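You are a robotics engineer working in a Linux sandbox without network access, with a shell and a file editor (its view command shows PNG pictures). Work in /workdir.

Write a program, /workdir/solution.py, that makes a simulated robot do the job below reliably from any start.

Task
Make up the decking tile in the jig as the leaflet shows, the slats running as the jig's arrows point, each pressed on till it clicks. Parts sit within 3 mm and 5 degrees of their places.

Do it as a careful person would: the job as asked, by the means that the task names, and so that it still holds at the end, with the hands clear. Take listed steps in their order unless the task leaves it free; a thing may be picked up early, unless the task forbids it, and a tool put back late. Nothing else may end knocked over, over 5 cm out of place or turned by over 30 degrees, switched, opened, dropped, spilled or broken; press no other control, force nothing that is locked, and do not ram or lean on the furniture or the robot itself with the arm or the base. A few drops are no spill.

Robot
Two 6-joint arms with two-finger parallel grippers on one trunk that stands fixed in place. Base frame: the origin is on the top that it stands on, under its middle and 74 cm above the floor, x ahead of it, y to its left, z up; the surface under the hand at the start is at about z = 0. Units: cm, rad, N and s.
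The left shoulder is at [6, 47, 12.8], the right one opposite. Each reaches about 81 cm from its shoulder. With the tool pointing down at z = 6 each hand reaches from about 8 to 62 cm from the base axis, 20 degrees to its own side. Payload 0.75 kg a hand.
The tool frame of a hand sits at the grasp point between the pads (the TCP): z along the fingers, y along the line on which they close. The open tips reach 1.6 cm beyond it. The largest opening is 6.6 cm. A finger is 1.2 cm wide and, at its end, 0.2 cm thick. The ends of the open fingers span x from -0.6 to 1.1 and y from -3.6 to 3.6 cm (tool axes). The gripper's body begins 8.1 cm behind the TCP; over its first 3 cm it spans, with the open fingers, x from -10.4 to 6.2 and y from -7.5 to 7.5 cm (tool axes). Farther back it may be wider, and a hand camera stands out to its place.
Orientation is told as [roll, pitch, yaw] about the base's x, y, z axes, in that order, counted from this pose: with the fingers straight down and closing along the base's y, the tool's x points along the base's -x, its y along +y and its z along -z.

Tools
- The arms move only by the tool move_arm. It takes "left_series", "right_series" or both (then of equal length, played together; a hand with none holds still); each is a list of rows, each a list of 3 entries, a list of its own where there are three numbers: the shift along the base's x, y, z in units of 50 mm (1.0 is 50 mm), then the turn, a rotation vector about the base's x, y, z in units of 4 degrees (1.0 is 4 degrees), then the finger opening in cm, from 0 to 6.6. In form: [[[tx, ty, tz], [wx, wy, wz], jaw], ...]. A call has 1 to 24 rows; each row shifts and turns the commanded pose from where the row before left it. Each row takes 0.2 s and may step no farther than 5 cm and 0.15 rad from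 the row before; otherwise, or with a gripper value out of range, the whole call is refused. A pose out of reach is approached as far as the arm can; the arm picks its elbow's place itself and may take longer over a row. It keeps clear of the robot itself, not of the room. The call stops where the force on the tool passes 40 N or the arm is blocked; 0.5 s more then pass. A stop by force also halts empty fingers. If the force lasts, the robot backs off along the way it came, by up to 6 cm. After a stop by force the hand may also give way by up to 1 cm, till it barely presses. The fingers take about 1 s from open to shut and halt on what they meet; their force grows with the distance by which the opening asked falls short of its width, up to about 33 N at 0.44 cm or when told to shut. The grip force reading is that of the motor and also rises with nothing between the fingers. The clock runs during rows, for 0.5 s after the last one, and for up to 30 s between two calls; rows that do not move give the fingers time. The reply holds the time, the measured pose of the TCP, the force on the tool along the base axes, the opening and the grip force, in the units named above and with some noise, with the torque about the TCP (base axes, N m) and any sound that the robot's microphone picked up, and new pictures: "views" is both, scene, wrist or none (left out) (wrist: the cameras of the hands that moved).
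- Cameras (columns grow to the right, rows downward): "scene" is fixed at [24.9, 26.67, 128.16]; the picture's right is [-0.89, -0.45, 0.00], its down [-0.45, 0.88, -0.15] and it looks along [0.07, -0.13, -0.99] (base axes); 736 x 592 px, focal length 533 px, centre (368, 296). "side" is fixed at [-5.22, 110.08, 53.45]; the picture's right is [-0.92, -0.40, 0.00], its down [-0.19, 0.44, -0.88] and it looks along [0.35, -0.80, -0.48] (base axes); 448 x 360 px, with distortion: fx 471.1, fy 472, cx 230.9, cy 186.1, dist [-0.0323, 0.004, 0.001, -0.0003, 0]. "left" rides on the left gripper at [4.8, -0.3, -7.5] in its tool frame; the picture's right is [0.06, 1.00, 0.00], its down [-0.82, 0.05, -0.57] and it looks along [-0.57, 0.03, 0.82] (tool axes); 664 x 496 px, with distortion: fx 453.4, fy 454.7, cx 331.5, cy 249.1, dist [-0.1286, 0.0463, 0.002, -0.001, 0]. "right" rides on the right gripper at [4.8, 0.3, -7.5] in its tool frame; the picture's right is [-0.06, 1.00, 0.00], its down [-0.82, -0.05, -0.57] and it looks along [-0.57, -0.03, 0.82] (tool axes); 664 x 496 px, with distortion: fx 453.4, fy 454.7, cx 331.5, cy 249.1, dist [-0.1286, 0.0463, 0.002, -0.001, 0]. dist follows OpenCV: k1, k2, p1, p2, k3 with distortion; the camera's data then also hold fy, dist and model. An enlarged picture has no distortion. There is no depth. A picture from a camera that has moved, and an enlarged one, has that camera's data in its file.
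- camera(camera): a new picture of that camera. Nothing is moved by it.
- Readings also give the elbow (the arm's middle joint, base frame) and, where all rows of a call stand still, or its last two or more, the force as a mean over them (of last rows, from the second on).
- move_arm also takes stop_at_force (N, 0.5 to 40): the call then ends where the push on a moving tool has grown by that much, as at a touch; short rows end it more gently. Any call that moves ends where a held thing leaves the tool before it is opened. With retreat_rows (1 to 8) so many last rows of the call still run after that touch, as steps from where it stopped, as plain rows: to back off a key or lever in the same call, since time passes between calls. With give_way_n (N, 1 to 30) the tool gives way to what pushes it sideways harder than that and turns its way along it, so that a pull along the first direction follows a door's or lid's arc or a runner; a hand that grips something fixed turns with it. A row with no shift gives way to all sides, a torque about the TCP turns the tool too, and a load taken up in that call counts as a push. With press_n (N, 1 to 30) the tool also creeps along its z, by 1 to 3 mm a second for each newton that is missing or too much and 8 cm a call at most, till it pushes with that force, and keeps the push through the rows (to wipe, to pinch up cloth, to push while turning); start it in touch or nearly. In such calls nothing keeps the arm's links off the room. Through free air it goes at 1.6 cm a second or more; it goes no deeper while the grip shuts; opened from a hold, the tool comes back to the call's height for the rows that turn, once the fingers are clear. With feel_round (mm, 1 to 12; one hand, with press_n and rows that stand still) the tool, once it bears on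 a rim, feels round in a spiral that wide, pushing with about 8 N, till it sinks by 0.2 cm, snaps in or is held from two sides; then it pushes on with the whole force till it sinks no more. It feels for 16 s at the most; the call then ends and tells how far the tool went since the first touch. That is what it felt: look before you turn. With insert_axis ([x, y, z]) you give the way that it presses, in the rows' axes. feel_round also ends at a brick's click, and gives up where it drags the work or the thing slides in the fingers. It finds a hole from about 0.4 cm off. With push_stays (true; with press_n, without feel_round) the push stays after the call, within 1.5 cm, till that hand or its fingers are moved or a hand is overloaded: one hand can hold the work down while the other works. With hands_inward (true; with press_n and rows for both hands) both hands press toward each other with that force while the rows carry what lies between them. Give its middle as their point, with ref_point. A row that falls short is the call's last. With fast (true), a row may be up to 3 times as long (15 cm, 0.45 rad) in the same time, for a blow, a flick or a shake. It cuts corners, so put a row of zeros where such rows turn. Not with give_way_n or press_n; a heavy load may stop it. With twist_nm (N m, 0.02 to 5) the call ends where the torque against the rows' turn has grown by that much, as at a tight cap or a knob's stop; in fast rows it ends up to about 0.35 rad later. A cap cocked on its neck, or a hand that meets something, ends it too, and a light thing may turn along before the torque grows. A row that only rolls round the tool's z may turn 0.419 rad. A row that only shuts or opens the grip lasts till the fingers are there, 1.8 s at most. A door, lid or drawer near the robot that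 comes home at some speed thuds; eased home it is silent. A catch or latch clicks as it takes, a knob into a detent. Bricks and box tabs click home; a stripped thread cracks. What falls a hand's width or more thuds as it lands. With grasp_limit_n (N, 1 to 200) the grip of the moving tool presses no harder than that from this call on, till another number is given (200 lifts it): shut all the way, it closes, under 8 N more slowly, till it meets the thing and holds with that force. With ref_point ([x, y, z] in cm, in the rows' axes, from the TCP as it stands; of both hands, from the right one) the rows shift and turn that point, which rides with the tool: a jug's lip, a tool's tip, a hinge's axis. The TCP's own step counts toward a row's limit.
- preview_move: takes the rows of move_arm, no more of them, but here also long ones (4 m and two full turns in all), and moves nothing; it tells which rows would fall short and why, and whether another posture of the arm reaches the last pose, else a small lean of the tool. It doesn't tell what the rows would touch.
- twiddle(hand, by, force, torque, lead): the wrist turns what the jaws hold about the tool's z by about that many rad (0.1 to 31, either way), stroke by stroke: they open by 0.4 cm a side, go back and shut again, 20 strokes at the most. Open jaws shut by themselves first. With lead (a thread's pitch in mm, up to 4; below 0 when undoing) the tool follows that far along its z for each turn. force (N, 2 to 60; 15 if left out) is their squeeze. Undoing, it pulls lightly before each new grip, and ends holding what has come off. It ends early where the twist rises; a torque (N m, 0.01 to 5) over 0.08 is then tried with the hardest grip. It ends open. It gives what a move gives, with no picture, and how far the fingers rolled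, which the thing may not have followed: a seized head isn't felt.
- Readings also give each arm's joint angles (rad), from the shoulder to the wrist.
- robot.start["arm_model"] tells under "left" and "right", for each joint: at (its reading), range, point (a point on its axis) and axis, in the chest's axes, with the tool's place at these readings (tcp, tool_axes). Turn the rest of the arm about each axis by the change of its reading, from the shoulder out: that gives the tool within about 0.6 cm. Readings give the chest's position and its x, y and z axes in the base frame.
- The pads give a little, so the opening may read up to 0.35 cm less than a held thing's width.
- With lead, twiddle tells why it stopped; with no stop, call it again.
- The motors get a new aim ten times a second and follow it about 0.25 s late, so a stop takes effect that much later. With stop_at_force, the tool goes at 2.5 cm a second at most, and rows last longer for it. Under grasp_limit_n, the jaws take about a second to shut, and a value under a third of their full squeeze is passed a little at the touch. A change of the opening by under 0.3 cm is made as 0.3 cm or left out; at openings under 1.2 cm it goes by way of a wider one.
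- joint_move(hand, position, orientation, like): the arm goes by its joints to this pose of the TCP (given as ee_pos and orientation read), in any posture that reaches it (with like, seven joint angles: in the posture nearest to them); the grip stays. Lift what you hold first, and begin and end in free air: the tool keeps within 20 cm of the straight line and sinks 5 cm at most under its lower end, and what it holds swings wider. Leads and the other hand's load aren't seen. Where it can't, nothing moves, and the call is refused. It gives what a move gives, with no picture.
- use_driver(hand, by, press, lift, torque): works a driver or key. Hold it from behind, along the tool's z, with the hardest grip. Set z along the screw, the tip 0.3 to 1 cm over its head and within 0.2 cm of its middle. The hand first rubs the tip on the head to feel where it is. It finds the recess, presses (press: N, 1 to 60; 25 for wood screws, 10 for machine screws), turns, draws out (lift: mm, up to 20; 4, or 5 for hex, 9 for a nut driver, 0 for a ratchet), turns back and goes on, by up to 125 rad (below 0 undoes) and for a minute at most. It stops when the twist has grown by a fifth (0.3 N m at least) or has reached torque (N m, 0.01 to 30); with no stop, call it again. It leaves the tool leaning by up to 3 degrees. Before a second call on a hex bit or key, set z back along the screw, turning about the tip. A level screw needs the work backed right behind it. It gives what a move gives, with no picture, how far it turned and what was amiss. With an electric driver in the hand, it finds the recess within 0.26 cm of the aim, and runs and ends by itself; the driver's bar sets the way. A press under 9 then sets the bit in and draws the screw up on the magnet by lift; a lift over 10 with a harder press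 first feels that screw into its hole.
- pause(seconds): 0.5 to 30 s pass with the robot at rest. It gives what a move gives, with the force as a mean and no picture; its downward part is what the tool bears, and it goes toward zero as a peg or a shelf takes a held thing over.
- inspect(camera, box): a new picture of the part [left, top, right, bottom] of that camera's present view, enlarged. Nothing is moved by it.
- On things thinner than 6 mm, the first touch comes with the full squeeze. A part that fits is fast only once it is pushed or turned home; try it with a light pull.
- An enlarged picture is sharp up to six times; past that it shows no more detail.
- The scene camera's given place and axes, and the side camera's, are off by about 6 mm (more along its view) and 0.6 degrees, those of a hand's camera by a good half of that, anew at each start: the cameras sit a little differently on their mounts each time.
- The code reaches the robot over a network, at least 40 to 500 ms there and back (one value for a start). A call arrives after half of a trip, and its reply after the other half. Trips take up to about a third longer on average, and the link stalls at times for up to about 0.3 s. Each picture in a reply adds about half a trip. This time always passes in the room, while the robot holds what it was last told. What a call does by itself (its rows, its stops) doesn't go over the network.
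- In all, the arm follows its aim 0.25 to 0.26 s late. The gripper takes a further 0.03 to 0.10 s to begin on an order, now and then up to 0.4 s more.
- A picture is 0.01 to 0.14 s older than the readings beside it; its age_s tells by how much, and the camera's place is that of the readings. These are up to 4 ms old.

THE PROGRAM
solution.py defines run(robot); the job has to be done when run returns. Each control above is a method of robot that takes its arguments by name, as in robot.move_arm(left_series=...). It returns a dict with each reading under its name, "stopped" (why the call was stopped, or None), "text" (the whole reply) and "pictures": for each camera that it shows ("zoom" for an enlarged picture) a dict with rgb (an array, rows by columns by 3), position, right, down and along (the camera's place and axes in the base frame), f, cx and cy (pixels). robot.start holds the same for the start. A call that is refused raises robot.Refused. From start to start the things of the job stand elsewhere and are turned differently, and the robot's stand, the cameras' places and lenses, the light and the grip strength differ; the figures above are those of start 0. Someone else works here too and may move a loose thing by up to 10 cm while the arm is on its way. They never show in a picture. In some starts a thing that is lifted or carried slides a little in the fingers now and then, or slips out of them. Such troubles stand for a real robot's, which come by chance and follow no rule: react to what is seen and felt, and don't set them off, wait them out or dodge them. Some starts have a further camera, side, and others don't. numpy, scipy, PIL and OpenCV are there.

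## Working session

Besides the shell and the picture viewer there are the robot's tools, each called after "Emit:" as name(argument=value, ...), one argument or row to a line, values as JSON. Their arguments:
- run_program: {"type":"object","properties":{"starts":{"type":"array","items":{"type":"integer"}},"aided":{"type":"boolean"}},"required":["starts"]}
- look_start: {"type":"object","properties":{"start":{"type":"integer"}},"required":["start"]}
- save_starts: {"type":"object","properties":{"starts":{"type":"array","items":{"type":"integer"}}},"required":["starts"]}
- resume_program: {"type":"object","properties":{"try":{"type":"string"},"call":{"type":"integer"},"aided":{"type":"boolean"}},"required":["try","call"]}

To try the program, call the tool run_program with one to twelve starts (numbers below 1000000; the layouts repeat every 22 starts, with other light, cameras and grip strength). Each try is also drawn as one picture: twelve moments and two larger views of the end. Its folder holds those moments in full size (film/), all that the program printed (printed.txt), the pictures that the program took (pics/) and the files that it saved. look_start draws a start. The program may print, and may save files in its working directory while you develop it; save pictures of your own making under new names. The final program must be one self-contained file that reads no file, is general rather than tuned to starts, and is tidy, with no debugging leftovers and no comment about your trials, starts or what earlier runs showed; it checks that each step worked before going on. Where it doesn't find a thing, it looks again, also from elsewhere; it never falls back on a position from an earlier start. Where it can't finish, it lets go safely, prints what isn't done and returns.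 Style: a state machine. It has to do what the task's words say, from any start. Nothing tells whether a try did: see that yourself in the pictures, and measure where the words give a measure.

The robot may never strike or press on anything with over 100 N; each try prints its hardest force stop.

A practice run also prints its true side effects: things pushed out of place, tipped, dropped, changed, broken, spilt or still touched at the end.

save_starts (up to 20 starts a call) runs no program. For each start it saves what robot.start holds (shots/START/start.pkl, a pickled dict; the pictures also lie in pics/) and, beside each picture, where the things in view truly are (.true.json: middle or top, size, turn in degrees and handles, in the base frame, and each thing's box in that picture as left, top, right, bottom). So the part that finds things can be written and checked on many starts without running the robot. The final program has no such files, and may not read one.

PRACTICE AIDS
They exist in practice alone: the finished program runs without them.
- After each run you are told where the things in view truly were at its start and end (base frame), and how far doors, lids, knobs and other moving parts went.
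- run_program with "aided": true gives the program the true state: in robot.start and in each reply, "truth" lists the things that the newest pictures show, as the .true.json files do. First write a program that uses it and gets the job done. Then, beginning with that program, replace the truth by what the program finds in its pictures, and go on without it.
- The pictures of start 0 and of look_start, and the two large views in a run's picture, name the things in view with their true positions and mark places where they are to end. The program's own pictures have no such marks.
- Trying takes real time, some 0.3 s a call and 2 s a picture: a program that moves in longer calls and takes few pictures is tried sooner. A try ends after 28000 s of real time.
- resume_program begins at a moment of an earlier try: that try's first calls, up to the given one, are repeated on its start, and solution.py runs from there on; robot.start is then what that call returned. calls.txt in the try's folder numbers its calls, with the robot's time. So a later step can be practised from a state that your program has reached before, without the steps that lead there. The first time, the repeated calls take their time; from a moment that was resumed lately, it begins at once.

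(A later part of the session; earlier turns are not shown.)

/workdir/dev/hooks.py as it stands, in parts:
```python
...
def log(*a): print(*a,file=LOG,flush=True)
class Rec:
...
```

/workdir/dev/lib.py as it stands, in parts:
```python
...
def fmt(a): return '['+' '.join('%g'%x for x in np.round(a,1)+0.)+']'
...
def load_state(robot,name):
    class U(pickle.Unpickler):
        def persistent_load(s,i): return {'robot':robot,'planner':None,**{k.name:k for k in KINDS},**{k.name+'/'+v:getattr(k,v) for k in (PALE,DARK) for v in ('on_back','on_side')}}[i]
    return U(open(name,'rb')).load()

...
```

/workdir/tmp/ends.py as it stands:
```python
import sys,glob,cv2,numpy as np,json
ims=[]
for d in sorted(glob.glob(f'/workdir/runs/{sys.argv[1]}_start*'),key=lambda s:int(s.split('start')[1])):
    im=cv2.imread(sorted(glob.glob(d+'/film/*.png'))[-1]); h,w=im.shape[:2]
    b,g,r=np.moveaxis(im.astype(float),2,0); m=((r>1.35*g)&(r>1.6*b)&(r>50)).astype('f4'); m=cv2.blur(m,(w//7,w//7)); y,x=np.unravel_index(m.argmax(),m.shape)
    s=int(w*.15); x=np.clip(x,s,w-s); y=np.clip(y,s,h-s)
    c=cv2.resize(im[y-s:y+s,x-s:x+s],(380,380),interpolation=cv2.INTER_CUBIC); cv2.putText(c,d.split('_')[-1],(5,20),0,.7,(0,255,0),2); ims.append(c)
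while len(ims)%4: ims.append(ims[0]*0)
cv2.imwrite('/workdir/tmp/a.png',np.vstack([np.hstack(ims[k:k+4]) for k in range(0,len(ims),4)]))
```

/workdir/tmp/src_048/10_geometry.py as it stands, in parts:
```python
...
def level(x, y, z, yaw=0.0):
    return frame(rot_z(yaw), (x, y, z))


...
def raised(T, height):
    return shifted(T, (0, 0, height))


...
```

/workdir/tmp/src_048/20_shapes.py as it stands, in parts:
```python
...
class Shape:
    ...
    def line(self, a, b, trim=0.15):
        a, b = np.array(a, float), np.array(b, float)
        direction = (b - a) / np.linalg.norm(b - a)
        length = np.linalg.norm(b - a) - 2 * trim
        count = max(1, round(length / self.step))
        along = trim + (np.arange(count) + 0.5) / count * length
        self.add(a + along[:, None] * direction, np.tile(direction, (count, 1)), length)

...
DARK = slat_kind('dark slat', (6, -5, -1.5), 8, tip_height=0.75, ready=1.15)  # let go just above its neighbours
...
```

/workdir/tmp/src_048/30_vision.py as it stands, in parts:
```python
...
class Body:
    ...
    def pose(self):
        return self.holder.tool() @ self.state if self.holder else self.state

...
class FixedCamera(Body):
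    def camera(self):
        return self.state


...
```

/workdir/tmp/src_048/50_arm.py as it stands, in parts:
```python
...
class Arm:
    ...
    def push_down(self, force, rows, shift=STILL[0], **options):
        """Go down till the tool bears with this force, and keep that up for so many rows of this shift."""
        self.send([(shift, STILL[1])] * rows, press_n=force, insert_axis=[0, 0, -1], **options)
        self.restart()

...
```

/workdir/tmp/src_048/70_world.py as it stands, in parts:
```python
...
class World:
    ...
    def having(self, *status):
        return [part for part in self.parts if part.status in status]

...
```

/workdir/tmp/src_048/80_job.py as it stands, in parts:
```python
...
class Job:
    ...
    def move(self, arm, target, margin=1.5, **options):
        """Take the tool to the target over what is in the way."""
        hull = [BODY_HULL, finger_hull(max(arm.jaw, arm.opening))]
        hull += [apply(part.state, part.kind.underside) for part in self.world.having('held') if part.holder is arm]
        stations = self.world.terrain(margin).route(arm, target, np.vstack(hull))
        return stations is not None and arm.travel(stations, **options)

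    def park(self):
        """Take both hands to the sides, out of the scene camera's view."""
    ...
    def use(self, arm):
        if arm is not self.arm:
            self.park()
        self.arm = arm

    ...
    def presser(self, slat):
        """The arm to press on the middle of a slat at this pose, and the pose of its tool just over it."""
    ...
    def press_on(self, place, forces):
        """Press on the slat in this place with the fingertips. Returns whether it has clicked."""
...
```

View /workdir/tmp/a.png

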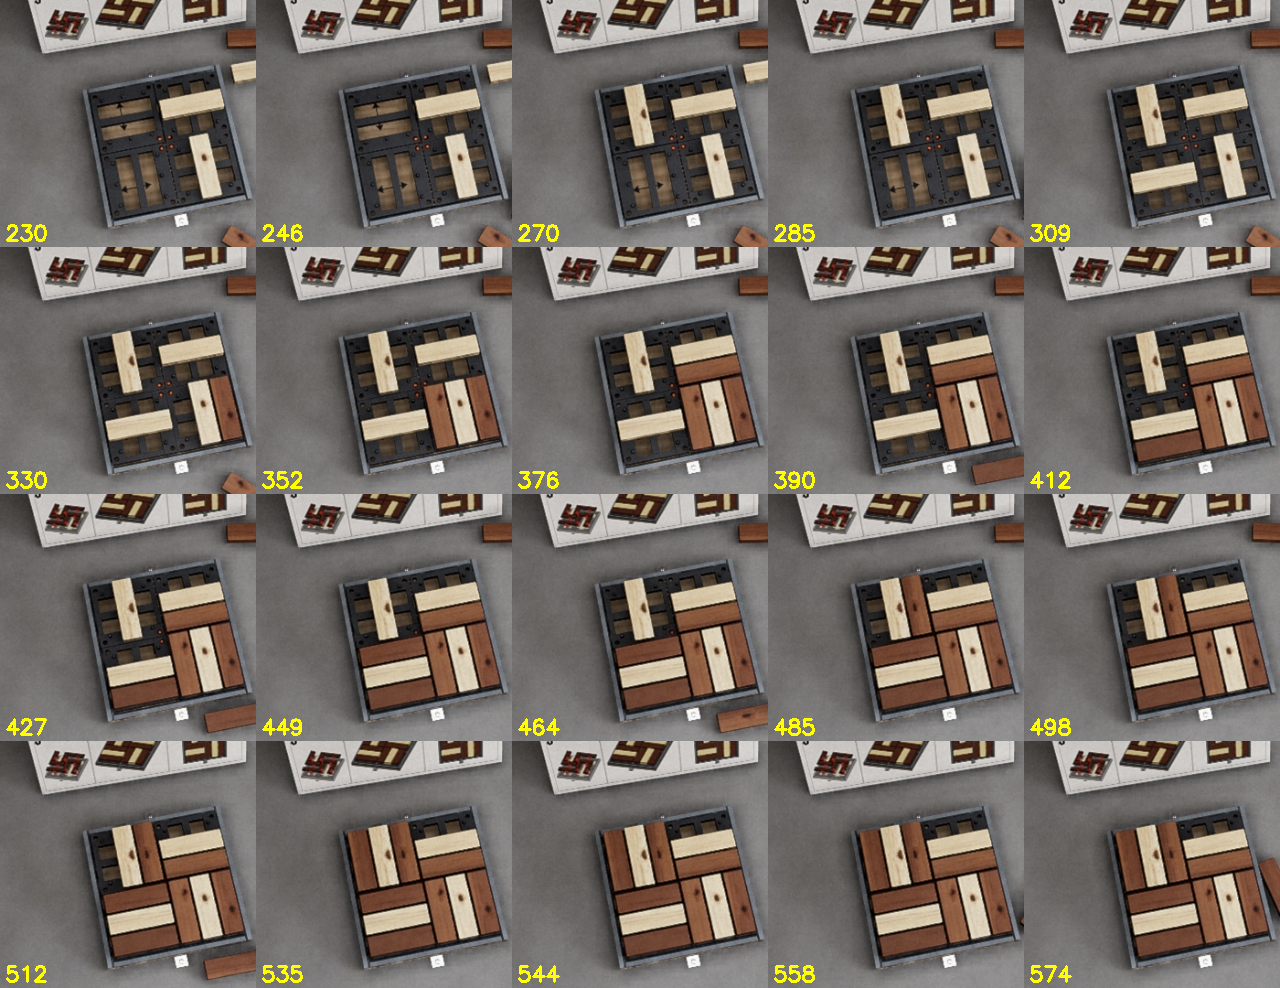

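```bash
cd /workdir && python - <<'E'
import cv2, numpy as np
ims=[]
for n in '470 472 473 478 581 585 586 592 593 599 601 604'.split():
    im=cv2.imread(f'runs/048_start248/pics/{n}_left.png'); im=(255*(im/255.)**.7).astype('u1')
    im=cv2.resize(im,(398,298),interpolation=cv2.INTER_AREA); cv2.putText(im,n,(5,25),0,.7,(0,255,255),2); ims.append(im)
cv2.imwrite('tmp/a.png',np.vstack([np.hstack(ims[i:i+4]) for i in range(0,12,4)]))
E
awk '{printf "%s:%s%s ", $1, $2, ($4=="camera"?"C":"")}' <(sed -n '440,470p;540,611p' runs/048_start248/calls.txt)
```

```text
440:1198.9 441:1200.2 442:1201.9 443:1203.0 444:1204.1 445:1205.2 446:1206.7 447:1209.0 448:1210.5 449:1215.7 450:1221.3 451:1221.7C 452:1230.7 453:1236.3 454:1238.3 455:1240.0 456:1241.1 457:1242.5 458:1244.0 459:1249.2 460:1251.4 461:1252.6 462:1254.5 463:1260.2 464:1265.9 465:1266.3C 466:1274.3 467:1279.9 468:1281.7 469:1283.1 470:1284.2 540:1489.5 541:1490.7 542:1491.8 543:1492.8 544:1494.5 545:1496.6 546:1501.4 547:1505.3 548:1506.9 549:1508.0 550:1509.1 551:1510.3 552:1512.0 553:1513.6 554:1515.7 555:1518.0 556:1519.6 557:1521.7 558:1524.7 559:1526.0 560:1528.9 561:1530.6 562:1533.7 563:1535.0 564:1536.9 565:1539.0 566:1541.0 567:1542.5 568:1545.3 569:1546.6 570:1548.5 571:1550.5 572:1552.6 573:1554.0 574:1557.2 575:1558.5 576:1560.3 577:1562.5 578:1564.6 579:1566.1 580:1568.8 581:1570.1 582:1572.0 583:1574.1 584:1576.2 585:1577.6 586:1580.9 587:1582.3 588:1585.1 589:1586.6 590:1589.3 591:1590.7 592:1593.5 593:1595.2 594:1597.9 595:1599.3 596:1602.2 597:1603.8 598:1606.4 599:1607.7 600:1610.6 601:1612.3 602:1615.3 603:1616.6 604:1618.5 605:1620.0 606:1622.2 607:1623.7 608:1626.6 609:1628.1 610:1633.4 611:1639.1 
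```

View /workdir/tmp/a.png

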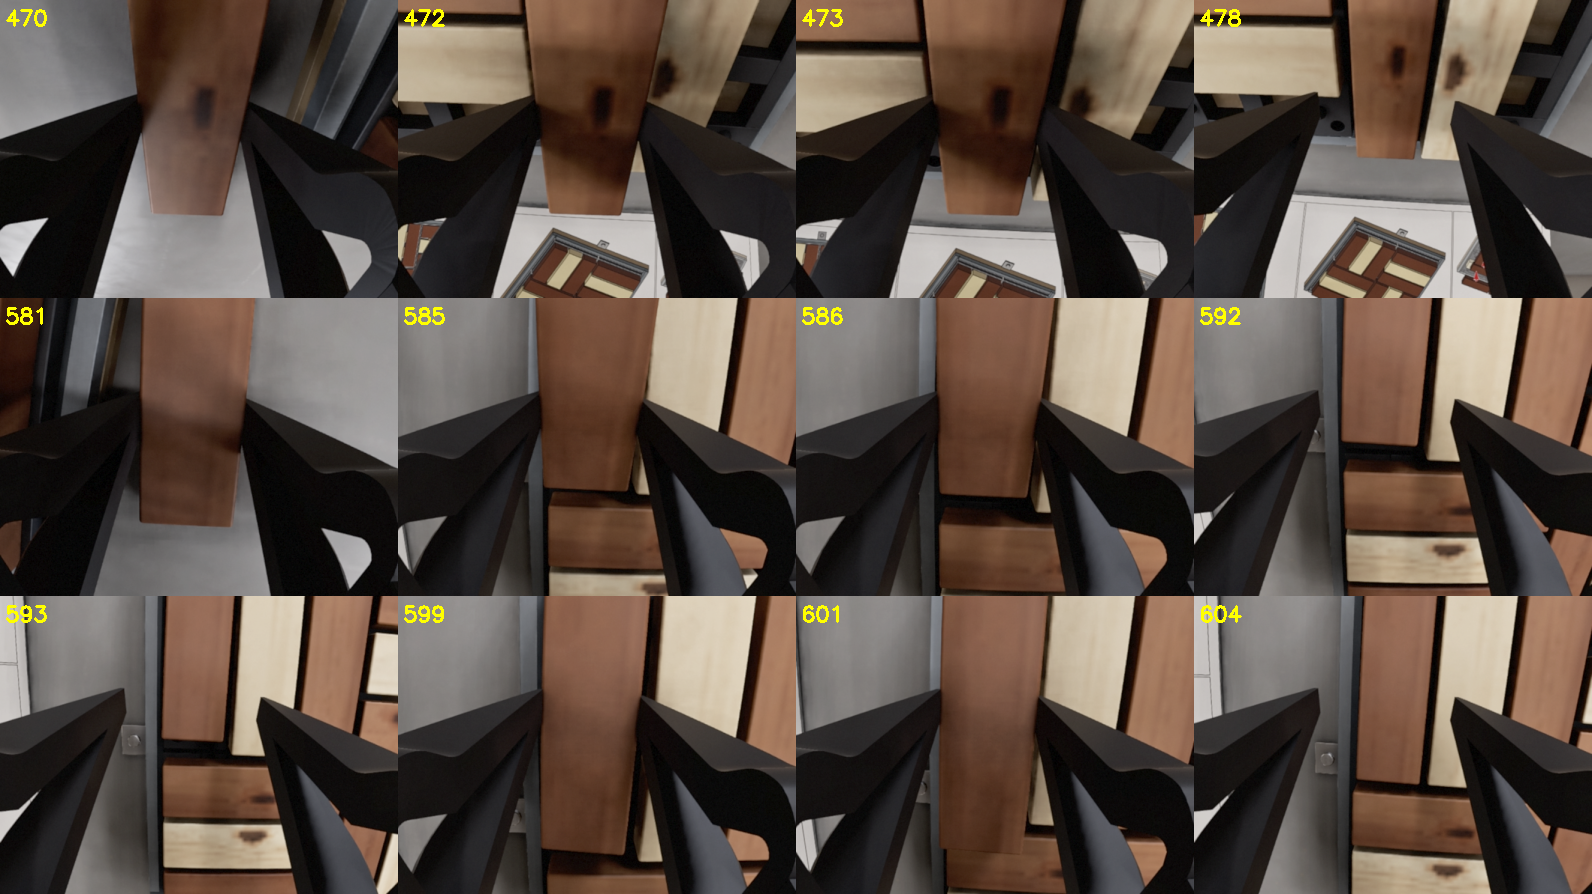

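```bash
cd /workdir && cat > solution.py <<'E'
def run(robot):
    s = robot.start
    print([l for l in s.get('text', '').splitlines() if l.startswith('heard')], s.get('stopped'))
    print({k: s[k] for k in ('left_ee_pos', 'left_wrist_force', 'left_grip_width')})
E
```

```text
(no output)
```

Emit:
resume_program(
  try="048_start248",
  call=447,
)

```text
start 248: the program ran to its end; ended at 1209 s after 0 calls; force stops 0; side effects: none; picture: runs/049_start248/film.png
truly, at the start (base frame, cm): corner joiner middle [64.2, 38.8, 0.9], turned 145.0 degrees; tile mat middle [27.0, 58.0, 1.1], turned 5.0 degrees; tile mat middle [15.0, 21.1, 1.1], turned 35.0 degrees; tile mat middle [49.3, 34.2, 1.1], turned -10.0 degrees; tile mat middle [55.1, 54.4, 1.1], turned 25.0 degrees; dark slat middle [14.3, -1.9, 0.9], turned 46.0 degrees; pale slat middle [33.8, -36.5, 0.9], turned 120.0 degrees; dark slat middle [65.7, -24.7, 0.9], turned 120.0 degrees; dark slat middle [55.6, -12.7, 0.9], turned -100.0 degrees; pale slat middle [48.9, -12.1, 0.9], turned -91.0 degrees; dark slat middle [23.1, -28.3, 0.9], turned -77.0 degrees; dark slat middle [11.9, -19.6, 0.9], turned 54.0 degrees; pale slat middle [42.0, -14.4, 0.9], turned -103.0 degrees; dark slat middle [42.8, -32.4, 0.9], turned -89.0 degrees; dark slat middle [49.7, -45.0, 0.9], turned 8.0 degrees; pale slat middle [26.4, -12.1, 0.9], turned 105.0 degrees
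truly, at the end (base frame, cm): corner joiner middle [37.5, 9.9, 1.8], turned -180.0 degrees; tile mat middle [31.2, 3.6, 2.5], turned 0.0 degrees; tile mat middle [43.7, 3.7, 2.5], turned -90.0 degrees; tile mat middle [43.9, 16.2, 2.5], turned 0.0 degrees; tile mat middle [31.2, 16.1, 2.5], turned 90.0 degrees; dark slat middle [31.2, 7.7, 3.8], turned 0.0 degrees; pale slat middle [43.9, 16.2, 3.8], turned 180.0 degrees; dark slat middle [65.7, -24.7, 0.9], turned 120.0 degrees; dark slat middle [55.4, -12.9, 0.9], turned -104.0 degrees; pale slat middle [31.2, 16.1, 3.8], turned -90.0 degrees; dark slat middle [31.2, -0.5, 3.8], turned 0.0 degrees; dark slat middle [43.9, 12.1, 3.8], turned 0.0 degrees; pale slat middle [43.7, 3.7, 3.8], turned -90.0 degrees; dark slat middle [39.6, 3.7, 3.8], turned 90.0 degrees; dark slat middle [27.1, 16.0, 3.8], turned 90.0 degrees; pale slat middle [31.2, 3.6, 3.8], turned -180.0 degrees
[] stopped in row 2 (right hand): the held thing left the tool; the commanded pose is now the measured one
{'left_ee_pos': [16.78, 65.69, 23.4], 'left_wrist_force': [1.0, 1.8, 2.1], 'left_grip_width': 1.52}
```

Emit:
resume_program(
  try="048_start248",
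  call=561,
)

```text
start 248: the program ran to its end; ended at 1531 s after 0 calls; force stops 1, the hardest at 40 N; side effects: none; picture: runs/050_start248/film.png
truly, at the start (base frame, cm): corner joiner middle [64.2, 38.8, 0.9], turned 145.0 degrees; tile mat middle [27.0, 58.0, 1.1], turned 5.0 degrees; tile mat middle [15.0, 21.1, 1.1], turned 35.0 degrees; tile mat middle [49.3, 34.2, 1.1], turned -10.0 degrees; tile mat middle [55.1, 54.4, 1.1], turned 25.0 degrees; dark slat middle [14.3, -1.9, 0.9], turned 46.0 degrees; pale slat middle [33.8, -36.5, 0.9], turned 120.0 degrees; dark slat middle [65.7, -24.7, 0.9], turned 120.0 degrees; dark slat middle [55.6, -12.7, 0.9], turned -100.0 degrees; pale slat middle [48.9, -12.1, 0.9], turned -91.0 degrees; dark slat middle [23.1, -28.3, 0.9], turned -77.0 degrees; dark slat middle [11.9, -19.6, 0.9], turned 54.0 degrees; pale slat middle [42.0, -14.4, 0.9], turned -103.0 degrees; dark slat middle [42.8, -32.4, 0.9], turned -89.0 degrees; dark slat middle [49.7, -45.0, 0.9], turned 8.0 degrees; pale slat middle [26.4, -12.1, 0.9], turned 105.0 degrees
truly, at the end (base frame, cm): tile mat middle [31.3, 3.7, 2.5], turned 0.0 degrees; tile mat middle [43.8, 3.7, 2.5], turned -90.0 degrees; tile mat middle [43.6, 16.3, 2.5], turned 0.0 degrees; tile mat middle [31.2, 16.1, 2.5], turned 90.0 degrees; dark slat middle [31.3, 7.8, 3.8], turned 0.0 degrees; pale slat middle [43.6, 16.3, 3.8], turned 180.0 degrees; dark slat middle [51.7, -23.7, 0.9], turned 109.0 degrees; dark slat middle [43.6, 20.4, 3.8], turned -180.0 degrees; pale slat middle [31.2, 16.1, 3.8], turned -90.0 degrees; dark slat middle [31.3, -0.4, 3.8], turned 0.0 degrees; dark slat middle [43.6, 12.2, 3.8], turned 0.0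 degrees; pale slat middle [43.8, 3.7, 3.8], turned -90.0 degrees; dark slat middle [39.7, 3.6, 3.8], turned 90.0 degrees; dark slat middle [27.1, 16.1, 3.8], turned 90.0 degrees; pale slat middle [31.3, 3.7, 3.8], turned -180.0 degrees; dark slat middle [35.3, 16.1, 3.8], turned -90.0 degrees
[] None
{'left_ee_pos': [52.53, 11.34, 6.58], 'left_wrist_force': [0.8, -0.1, -5.3], 'left_grip_width': 1.52}
```

```bash
cd /workdir; grep -l "pop" runs/*/log.txt | wc -l; grep -B3 -A1 "pop" runs/0[3-4]*/log.txt | cut -c1-190 | head -70
```

```text
2
```

```bash
cd /workdir; cp tmp/solution_048.py solution.py; for f in $(grep -l "pop" runs/*/log.txt); do echo $f; grep -B9 -A5 "pop" $f | cut -c1-170 | head -60; done; cat runs/*/log.txt | grep -o "heard: .*" | sed 's/the .*//' | sort | uniq -c | sort -rn | head -20; echo; cat runs/0[34]*/log.txt | grep "pressed" | awk '{print $2,$NF}' | sort | uniq -c
```

```text
runs/020_start2/log.txt
    felt to [-2.4 3.7 18.6 -1.4 0.1 -0.7] False
    ov288 #611  pale5  1.00 [0.2 0 4.4 0.5 0.9 -0.2]
    ov289 #611  jig  0.38 [0 -0.5 0.4 0 0.1 -0.1]
    settle 6.7 in 4 [-3.4 1.4 10.1 0.9 0.2 -0.3]
    #616  the left tool went since the first touch: [-0.05, -0.12, 0.07]
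    felt to [-2.3 1.8 22.3 -1.1 -2.3 0.2] False
    ov290 #618  pale5  0.95 [-0.3 0.1 0.5 0.7 1.6 0]
    ov291 #618  pale5 tight 0.96 [-0.3 0 0.2 0.3 0.9 0]
    ov292 #618  jig  0.34 [0.3 -0.6 0.4 -0.1 0.1 -0.1]
    #622 stopped in row 1 (left hand): the force on the tool passed its limit at 40 N (the readings are from after the stop) heard: pop
    settle 6.7 in 4 [-3.7 2 10.4 0.7 0.5 -0.3]
    #623  the left tool went since the first touch: [-0.04, -0.01, -0.02]
    felt to [-3.9 3.8 23 1.8 1 -1.6] False
    release at [-5.8 6 23.7 3.1 1.5 -2.3] F [2.7, -13.8, 5.5] held 3.54
    grip 3.95 -> 3.91
runs/026_start19/log.txt
  == dark16 [23 -4.1 2.4 20 0] left pitch 0 off [0 0 0.8] PERCHED
APPROACH #625 t=2032 call=1917 sim=1528
    ov242 #628  jig  0.75 [-0.2 -0.1 -0.2 0.1 0 0]
    ov243 #628  dark16  0.24 [2.2 1.5 10.2 1.8 -23.7 7.3]
    poises 0.88[23.2 -3.3 3.4 27.4 43.5] 0.86[22.8 -4.8 0.5 23 10.7] 0.00[23 -4.1 2.4 20 0]
    ov244 #628  dark16  0.95 [-0.1 0.1 0.1 0.1 -0.4 0.3]
GRIP #628 t=2055 call=1937 sim=1543
    settle 2.0 in 3 [1.3 -0.4 -1.4 0.1 0.1 0]
    grip 0 -> 0.0
    #635  heard: pop
    grip 5.0 -> 4.69
  !! GRIP -> PLAN
PLAN #636 t=2075 call=1957 sim=1555
  == dark16 [23.2 -3.3 3.4 27.4 43.8] right pitch 0 off [0 0 0.8] PERCHED
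APPROACH #639 t=2097 call=1978 sim=1569
    609 heard: snap
      2 heard: pop

      1 26 False
    419 26 True
      3 6 False
```

```bash
cd /workdir; ls runs/045_start129/ck4[6-9]*; tail -32 runs/045_start129/log.txt | cut -c1-120 | grep -E "^[A-Z]"; cat > dev/expop.py <<'E'
import hooks
from hooks import *
def zs(j):
    r=j.robot.camera(camera='scene'); tr=r['truth']; tr=tr['things'] if isinstance(tr,dict) else tr
    return [(t['name'][:4],t['centre'],t['yaw']) for t in tr if (t['centre'][2]!=3.8 and 'slat' in t['name']) or 'mat' in t['name']]
def say(*a): print(*a); log(*a)
def load(robot,resume):
    R=Rec(robot); j,_,R.n=load_state(R,resume); N['job']=j; N['state']=None; j.pushed_from=np.eye(4); return j
def prise(j,slat,u,v,force,shift=(0,0,0)):
    arm,tool=j.presser(slat.pose@level(u,v,0)); j.use(arm); arm.jaw=0.0; n=len(arm.pops)
    j.move(arm,raised(tool,1)); arm.line(raised(tool,-.5),touching=True); arm.push_down(force,10)
    if np.any(shift): arm.push_down(force,6,slat.pose[:3,:3]@shift)
    arm.line(raised(tool,3),step=1.3)
    say('prise',fmt(slat.pose[:2,3]),u,v,force,shift,'pops',len(arm.pops)-n)
    return len(arm.pops)-n
def run(robot,resume):
    j=load(robot,resume); w=j.world
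    darks=[p for p in w.having('clicked') if p.kind is DARK]
    say(zs(j))
    for slat,(u,v,f,s) in zip(darks,[(5.5,0,30,(0,0,0)),(0,1.5,30,(0,0,0)),(5.5,1.5,30,(0,0,0)),(0,0,25,(0,.15,0)),(0,2.05,30,(0,0,0)),(5,2.05,20,(0,-.2,0)),(6.25,0,30,(0,0,0))]):
        n=prise(j,slat,u,v,f,np.array(s)); j.park(); say(zs(j))
        if n:
            j.arm.clicked=False; say('re-press',j.press_on(slat.place,(28,))); j.park(); say(zs(j))
E

```

```text
runs/045_start129/ck466S.pkl
runs/045_start129/ck469P.pkl
runs/045_start129/ck490S.pkl
CHECK #486 t=938 call=865 sim=1230
PRESS #486 t=938 call=865 sim=1230
SURVEY #490 t=944 call=870 sim=1238
SNUG_UP #490 t=944 call=870 sim=1238
FIRM_UP #514 t=980 call=906 sim=1281
FINISH #514 t=980 call=906 sim=1281
```

```bash
cd /workdir && ls && cmp solution.py tmp/solution_048.py && echo same && cat dev/expop.py && ls src && wc -l src/*.py
```

```text
dev
pics
runs
shots
solution.py
src
start0
surv
tmp
same
import hooks
from hooks import *
def zs(j):
    r=j.robot.camera(camera='scene'); tr=r['truth']; tr=tr['things'] if isinstance(tr,dict) else tr
    return [(t['name'][:4],t['centre'],t['yaw']) for t in tr if (t['centre'][2]!=3.8 and 'slat' in t['name']) or 'mat' in t['name']]
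def say(*a): print(*a); log(*a)
def load(robot,resume):
    R=Rec(robot); j,_,R.n=load_state(R,resume); N['job']=j; N['state']=None; j.pushed_from=np.eye(4); return j
def prise(j,slat,u,v,force,shift=(0,0,0)):
    arm,tool=j.presser(slat.pose@level(u,v,0)); j.use(arm); arm.jaw=0.0; n=len(arm.pops)
    j.move(arm,raised(tool,1)); arm.line(raised(tool,-.5),touching=True); arm.push_down(force,10)
    if np.any(shift): arm.push_down(force,6,slat.pose[:3,:3]@shift)
    arm.line(raised(tool,3),step=1.3)
    say('prise',fmt(slat.pose[:2,3]),u,v,force,shift,'pops',len(arm.pops)-n)
    return len(arm.pops)-n
def run(robot,resume):
    j=load(robot,resume); w=j.world
    darks=[p for p in w.having('clicked') if p.kind is DARK]
    say(zs(j))
    for slat,(u,v,f,s) in zip(darks,[(5.5,0,30,(0,0,0)),(0,1.5,30,(0,0,0)),(5.5,1.5,30,(0,0,0)),(0,0,25,(0,.15,0)),(0,2.05,30,(0,0,0)),(5,2.05,20,(0,-.2,0)),(6.25,0,30,(0,0,0))]):
        n=prise(j,slat,u,v,f,np.array(s)); j.park(); say(zs(j))
        if n:
            j.arm.clicked=False; say('re-press',j.press_on(slat.place,(28,))); j.park(); say(zs(j))
10_geometry.py
20_shapes.py
30_vision.py
50_arm.py
60_planner.py
70_world.py
80_job.py
   153 src/10_geometry.py
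   292 src/20_shapes.py
   326 src/30_vision.py
   245 src/50_arm.py
   301 src/60_planner.py
   257 src/70_world.py
   499 src/80_job.py
  2073 total
```

```bash
cd /workdir && python tmp/ends.py 048
```

```text
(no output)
```

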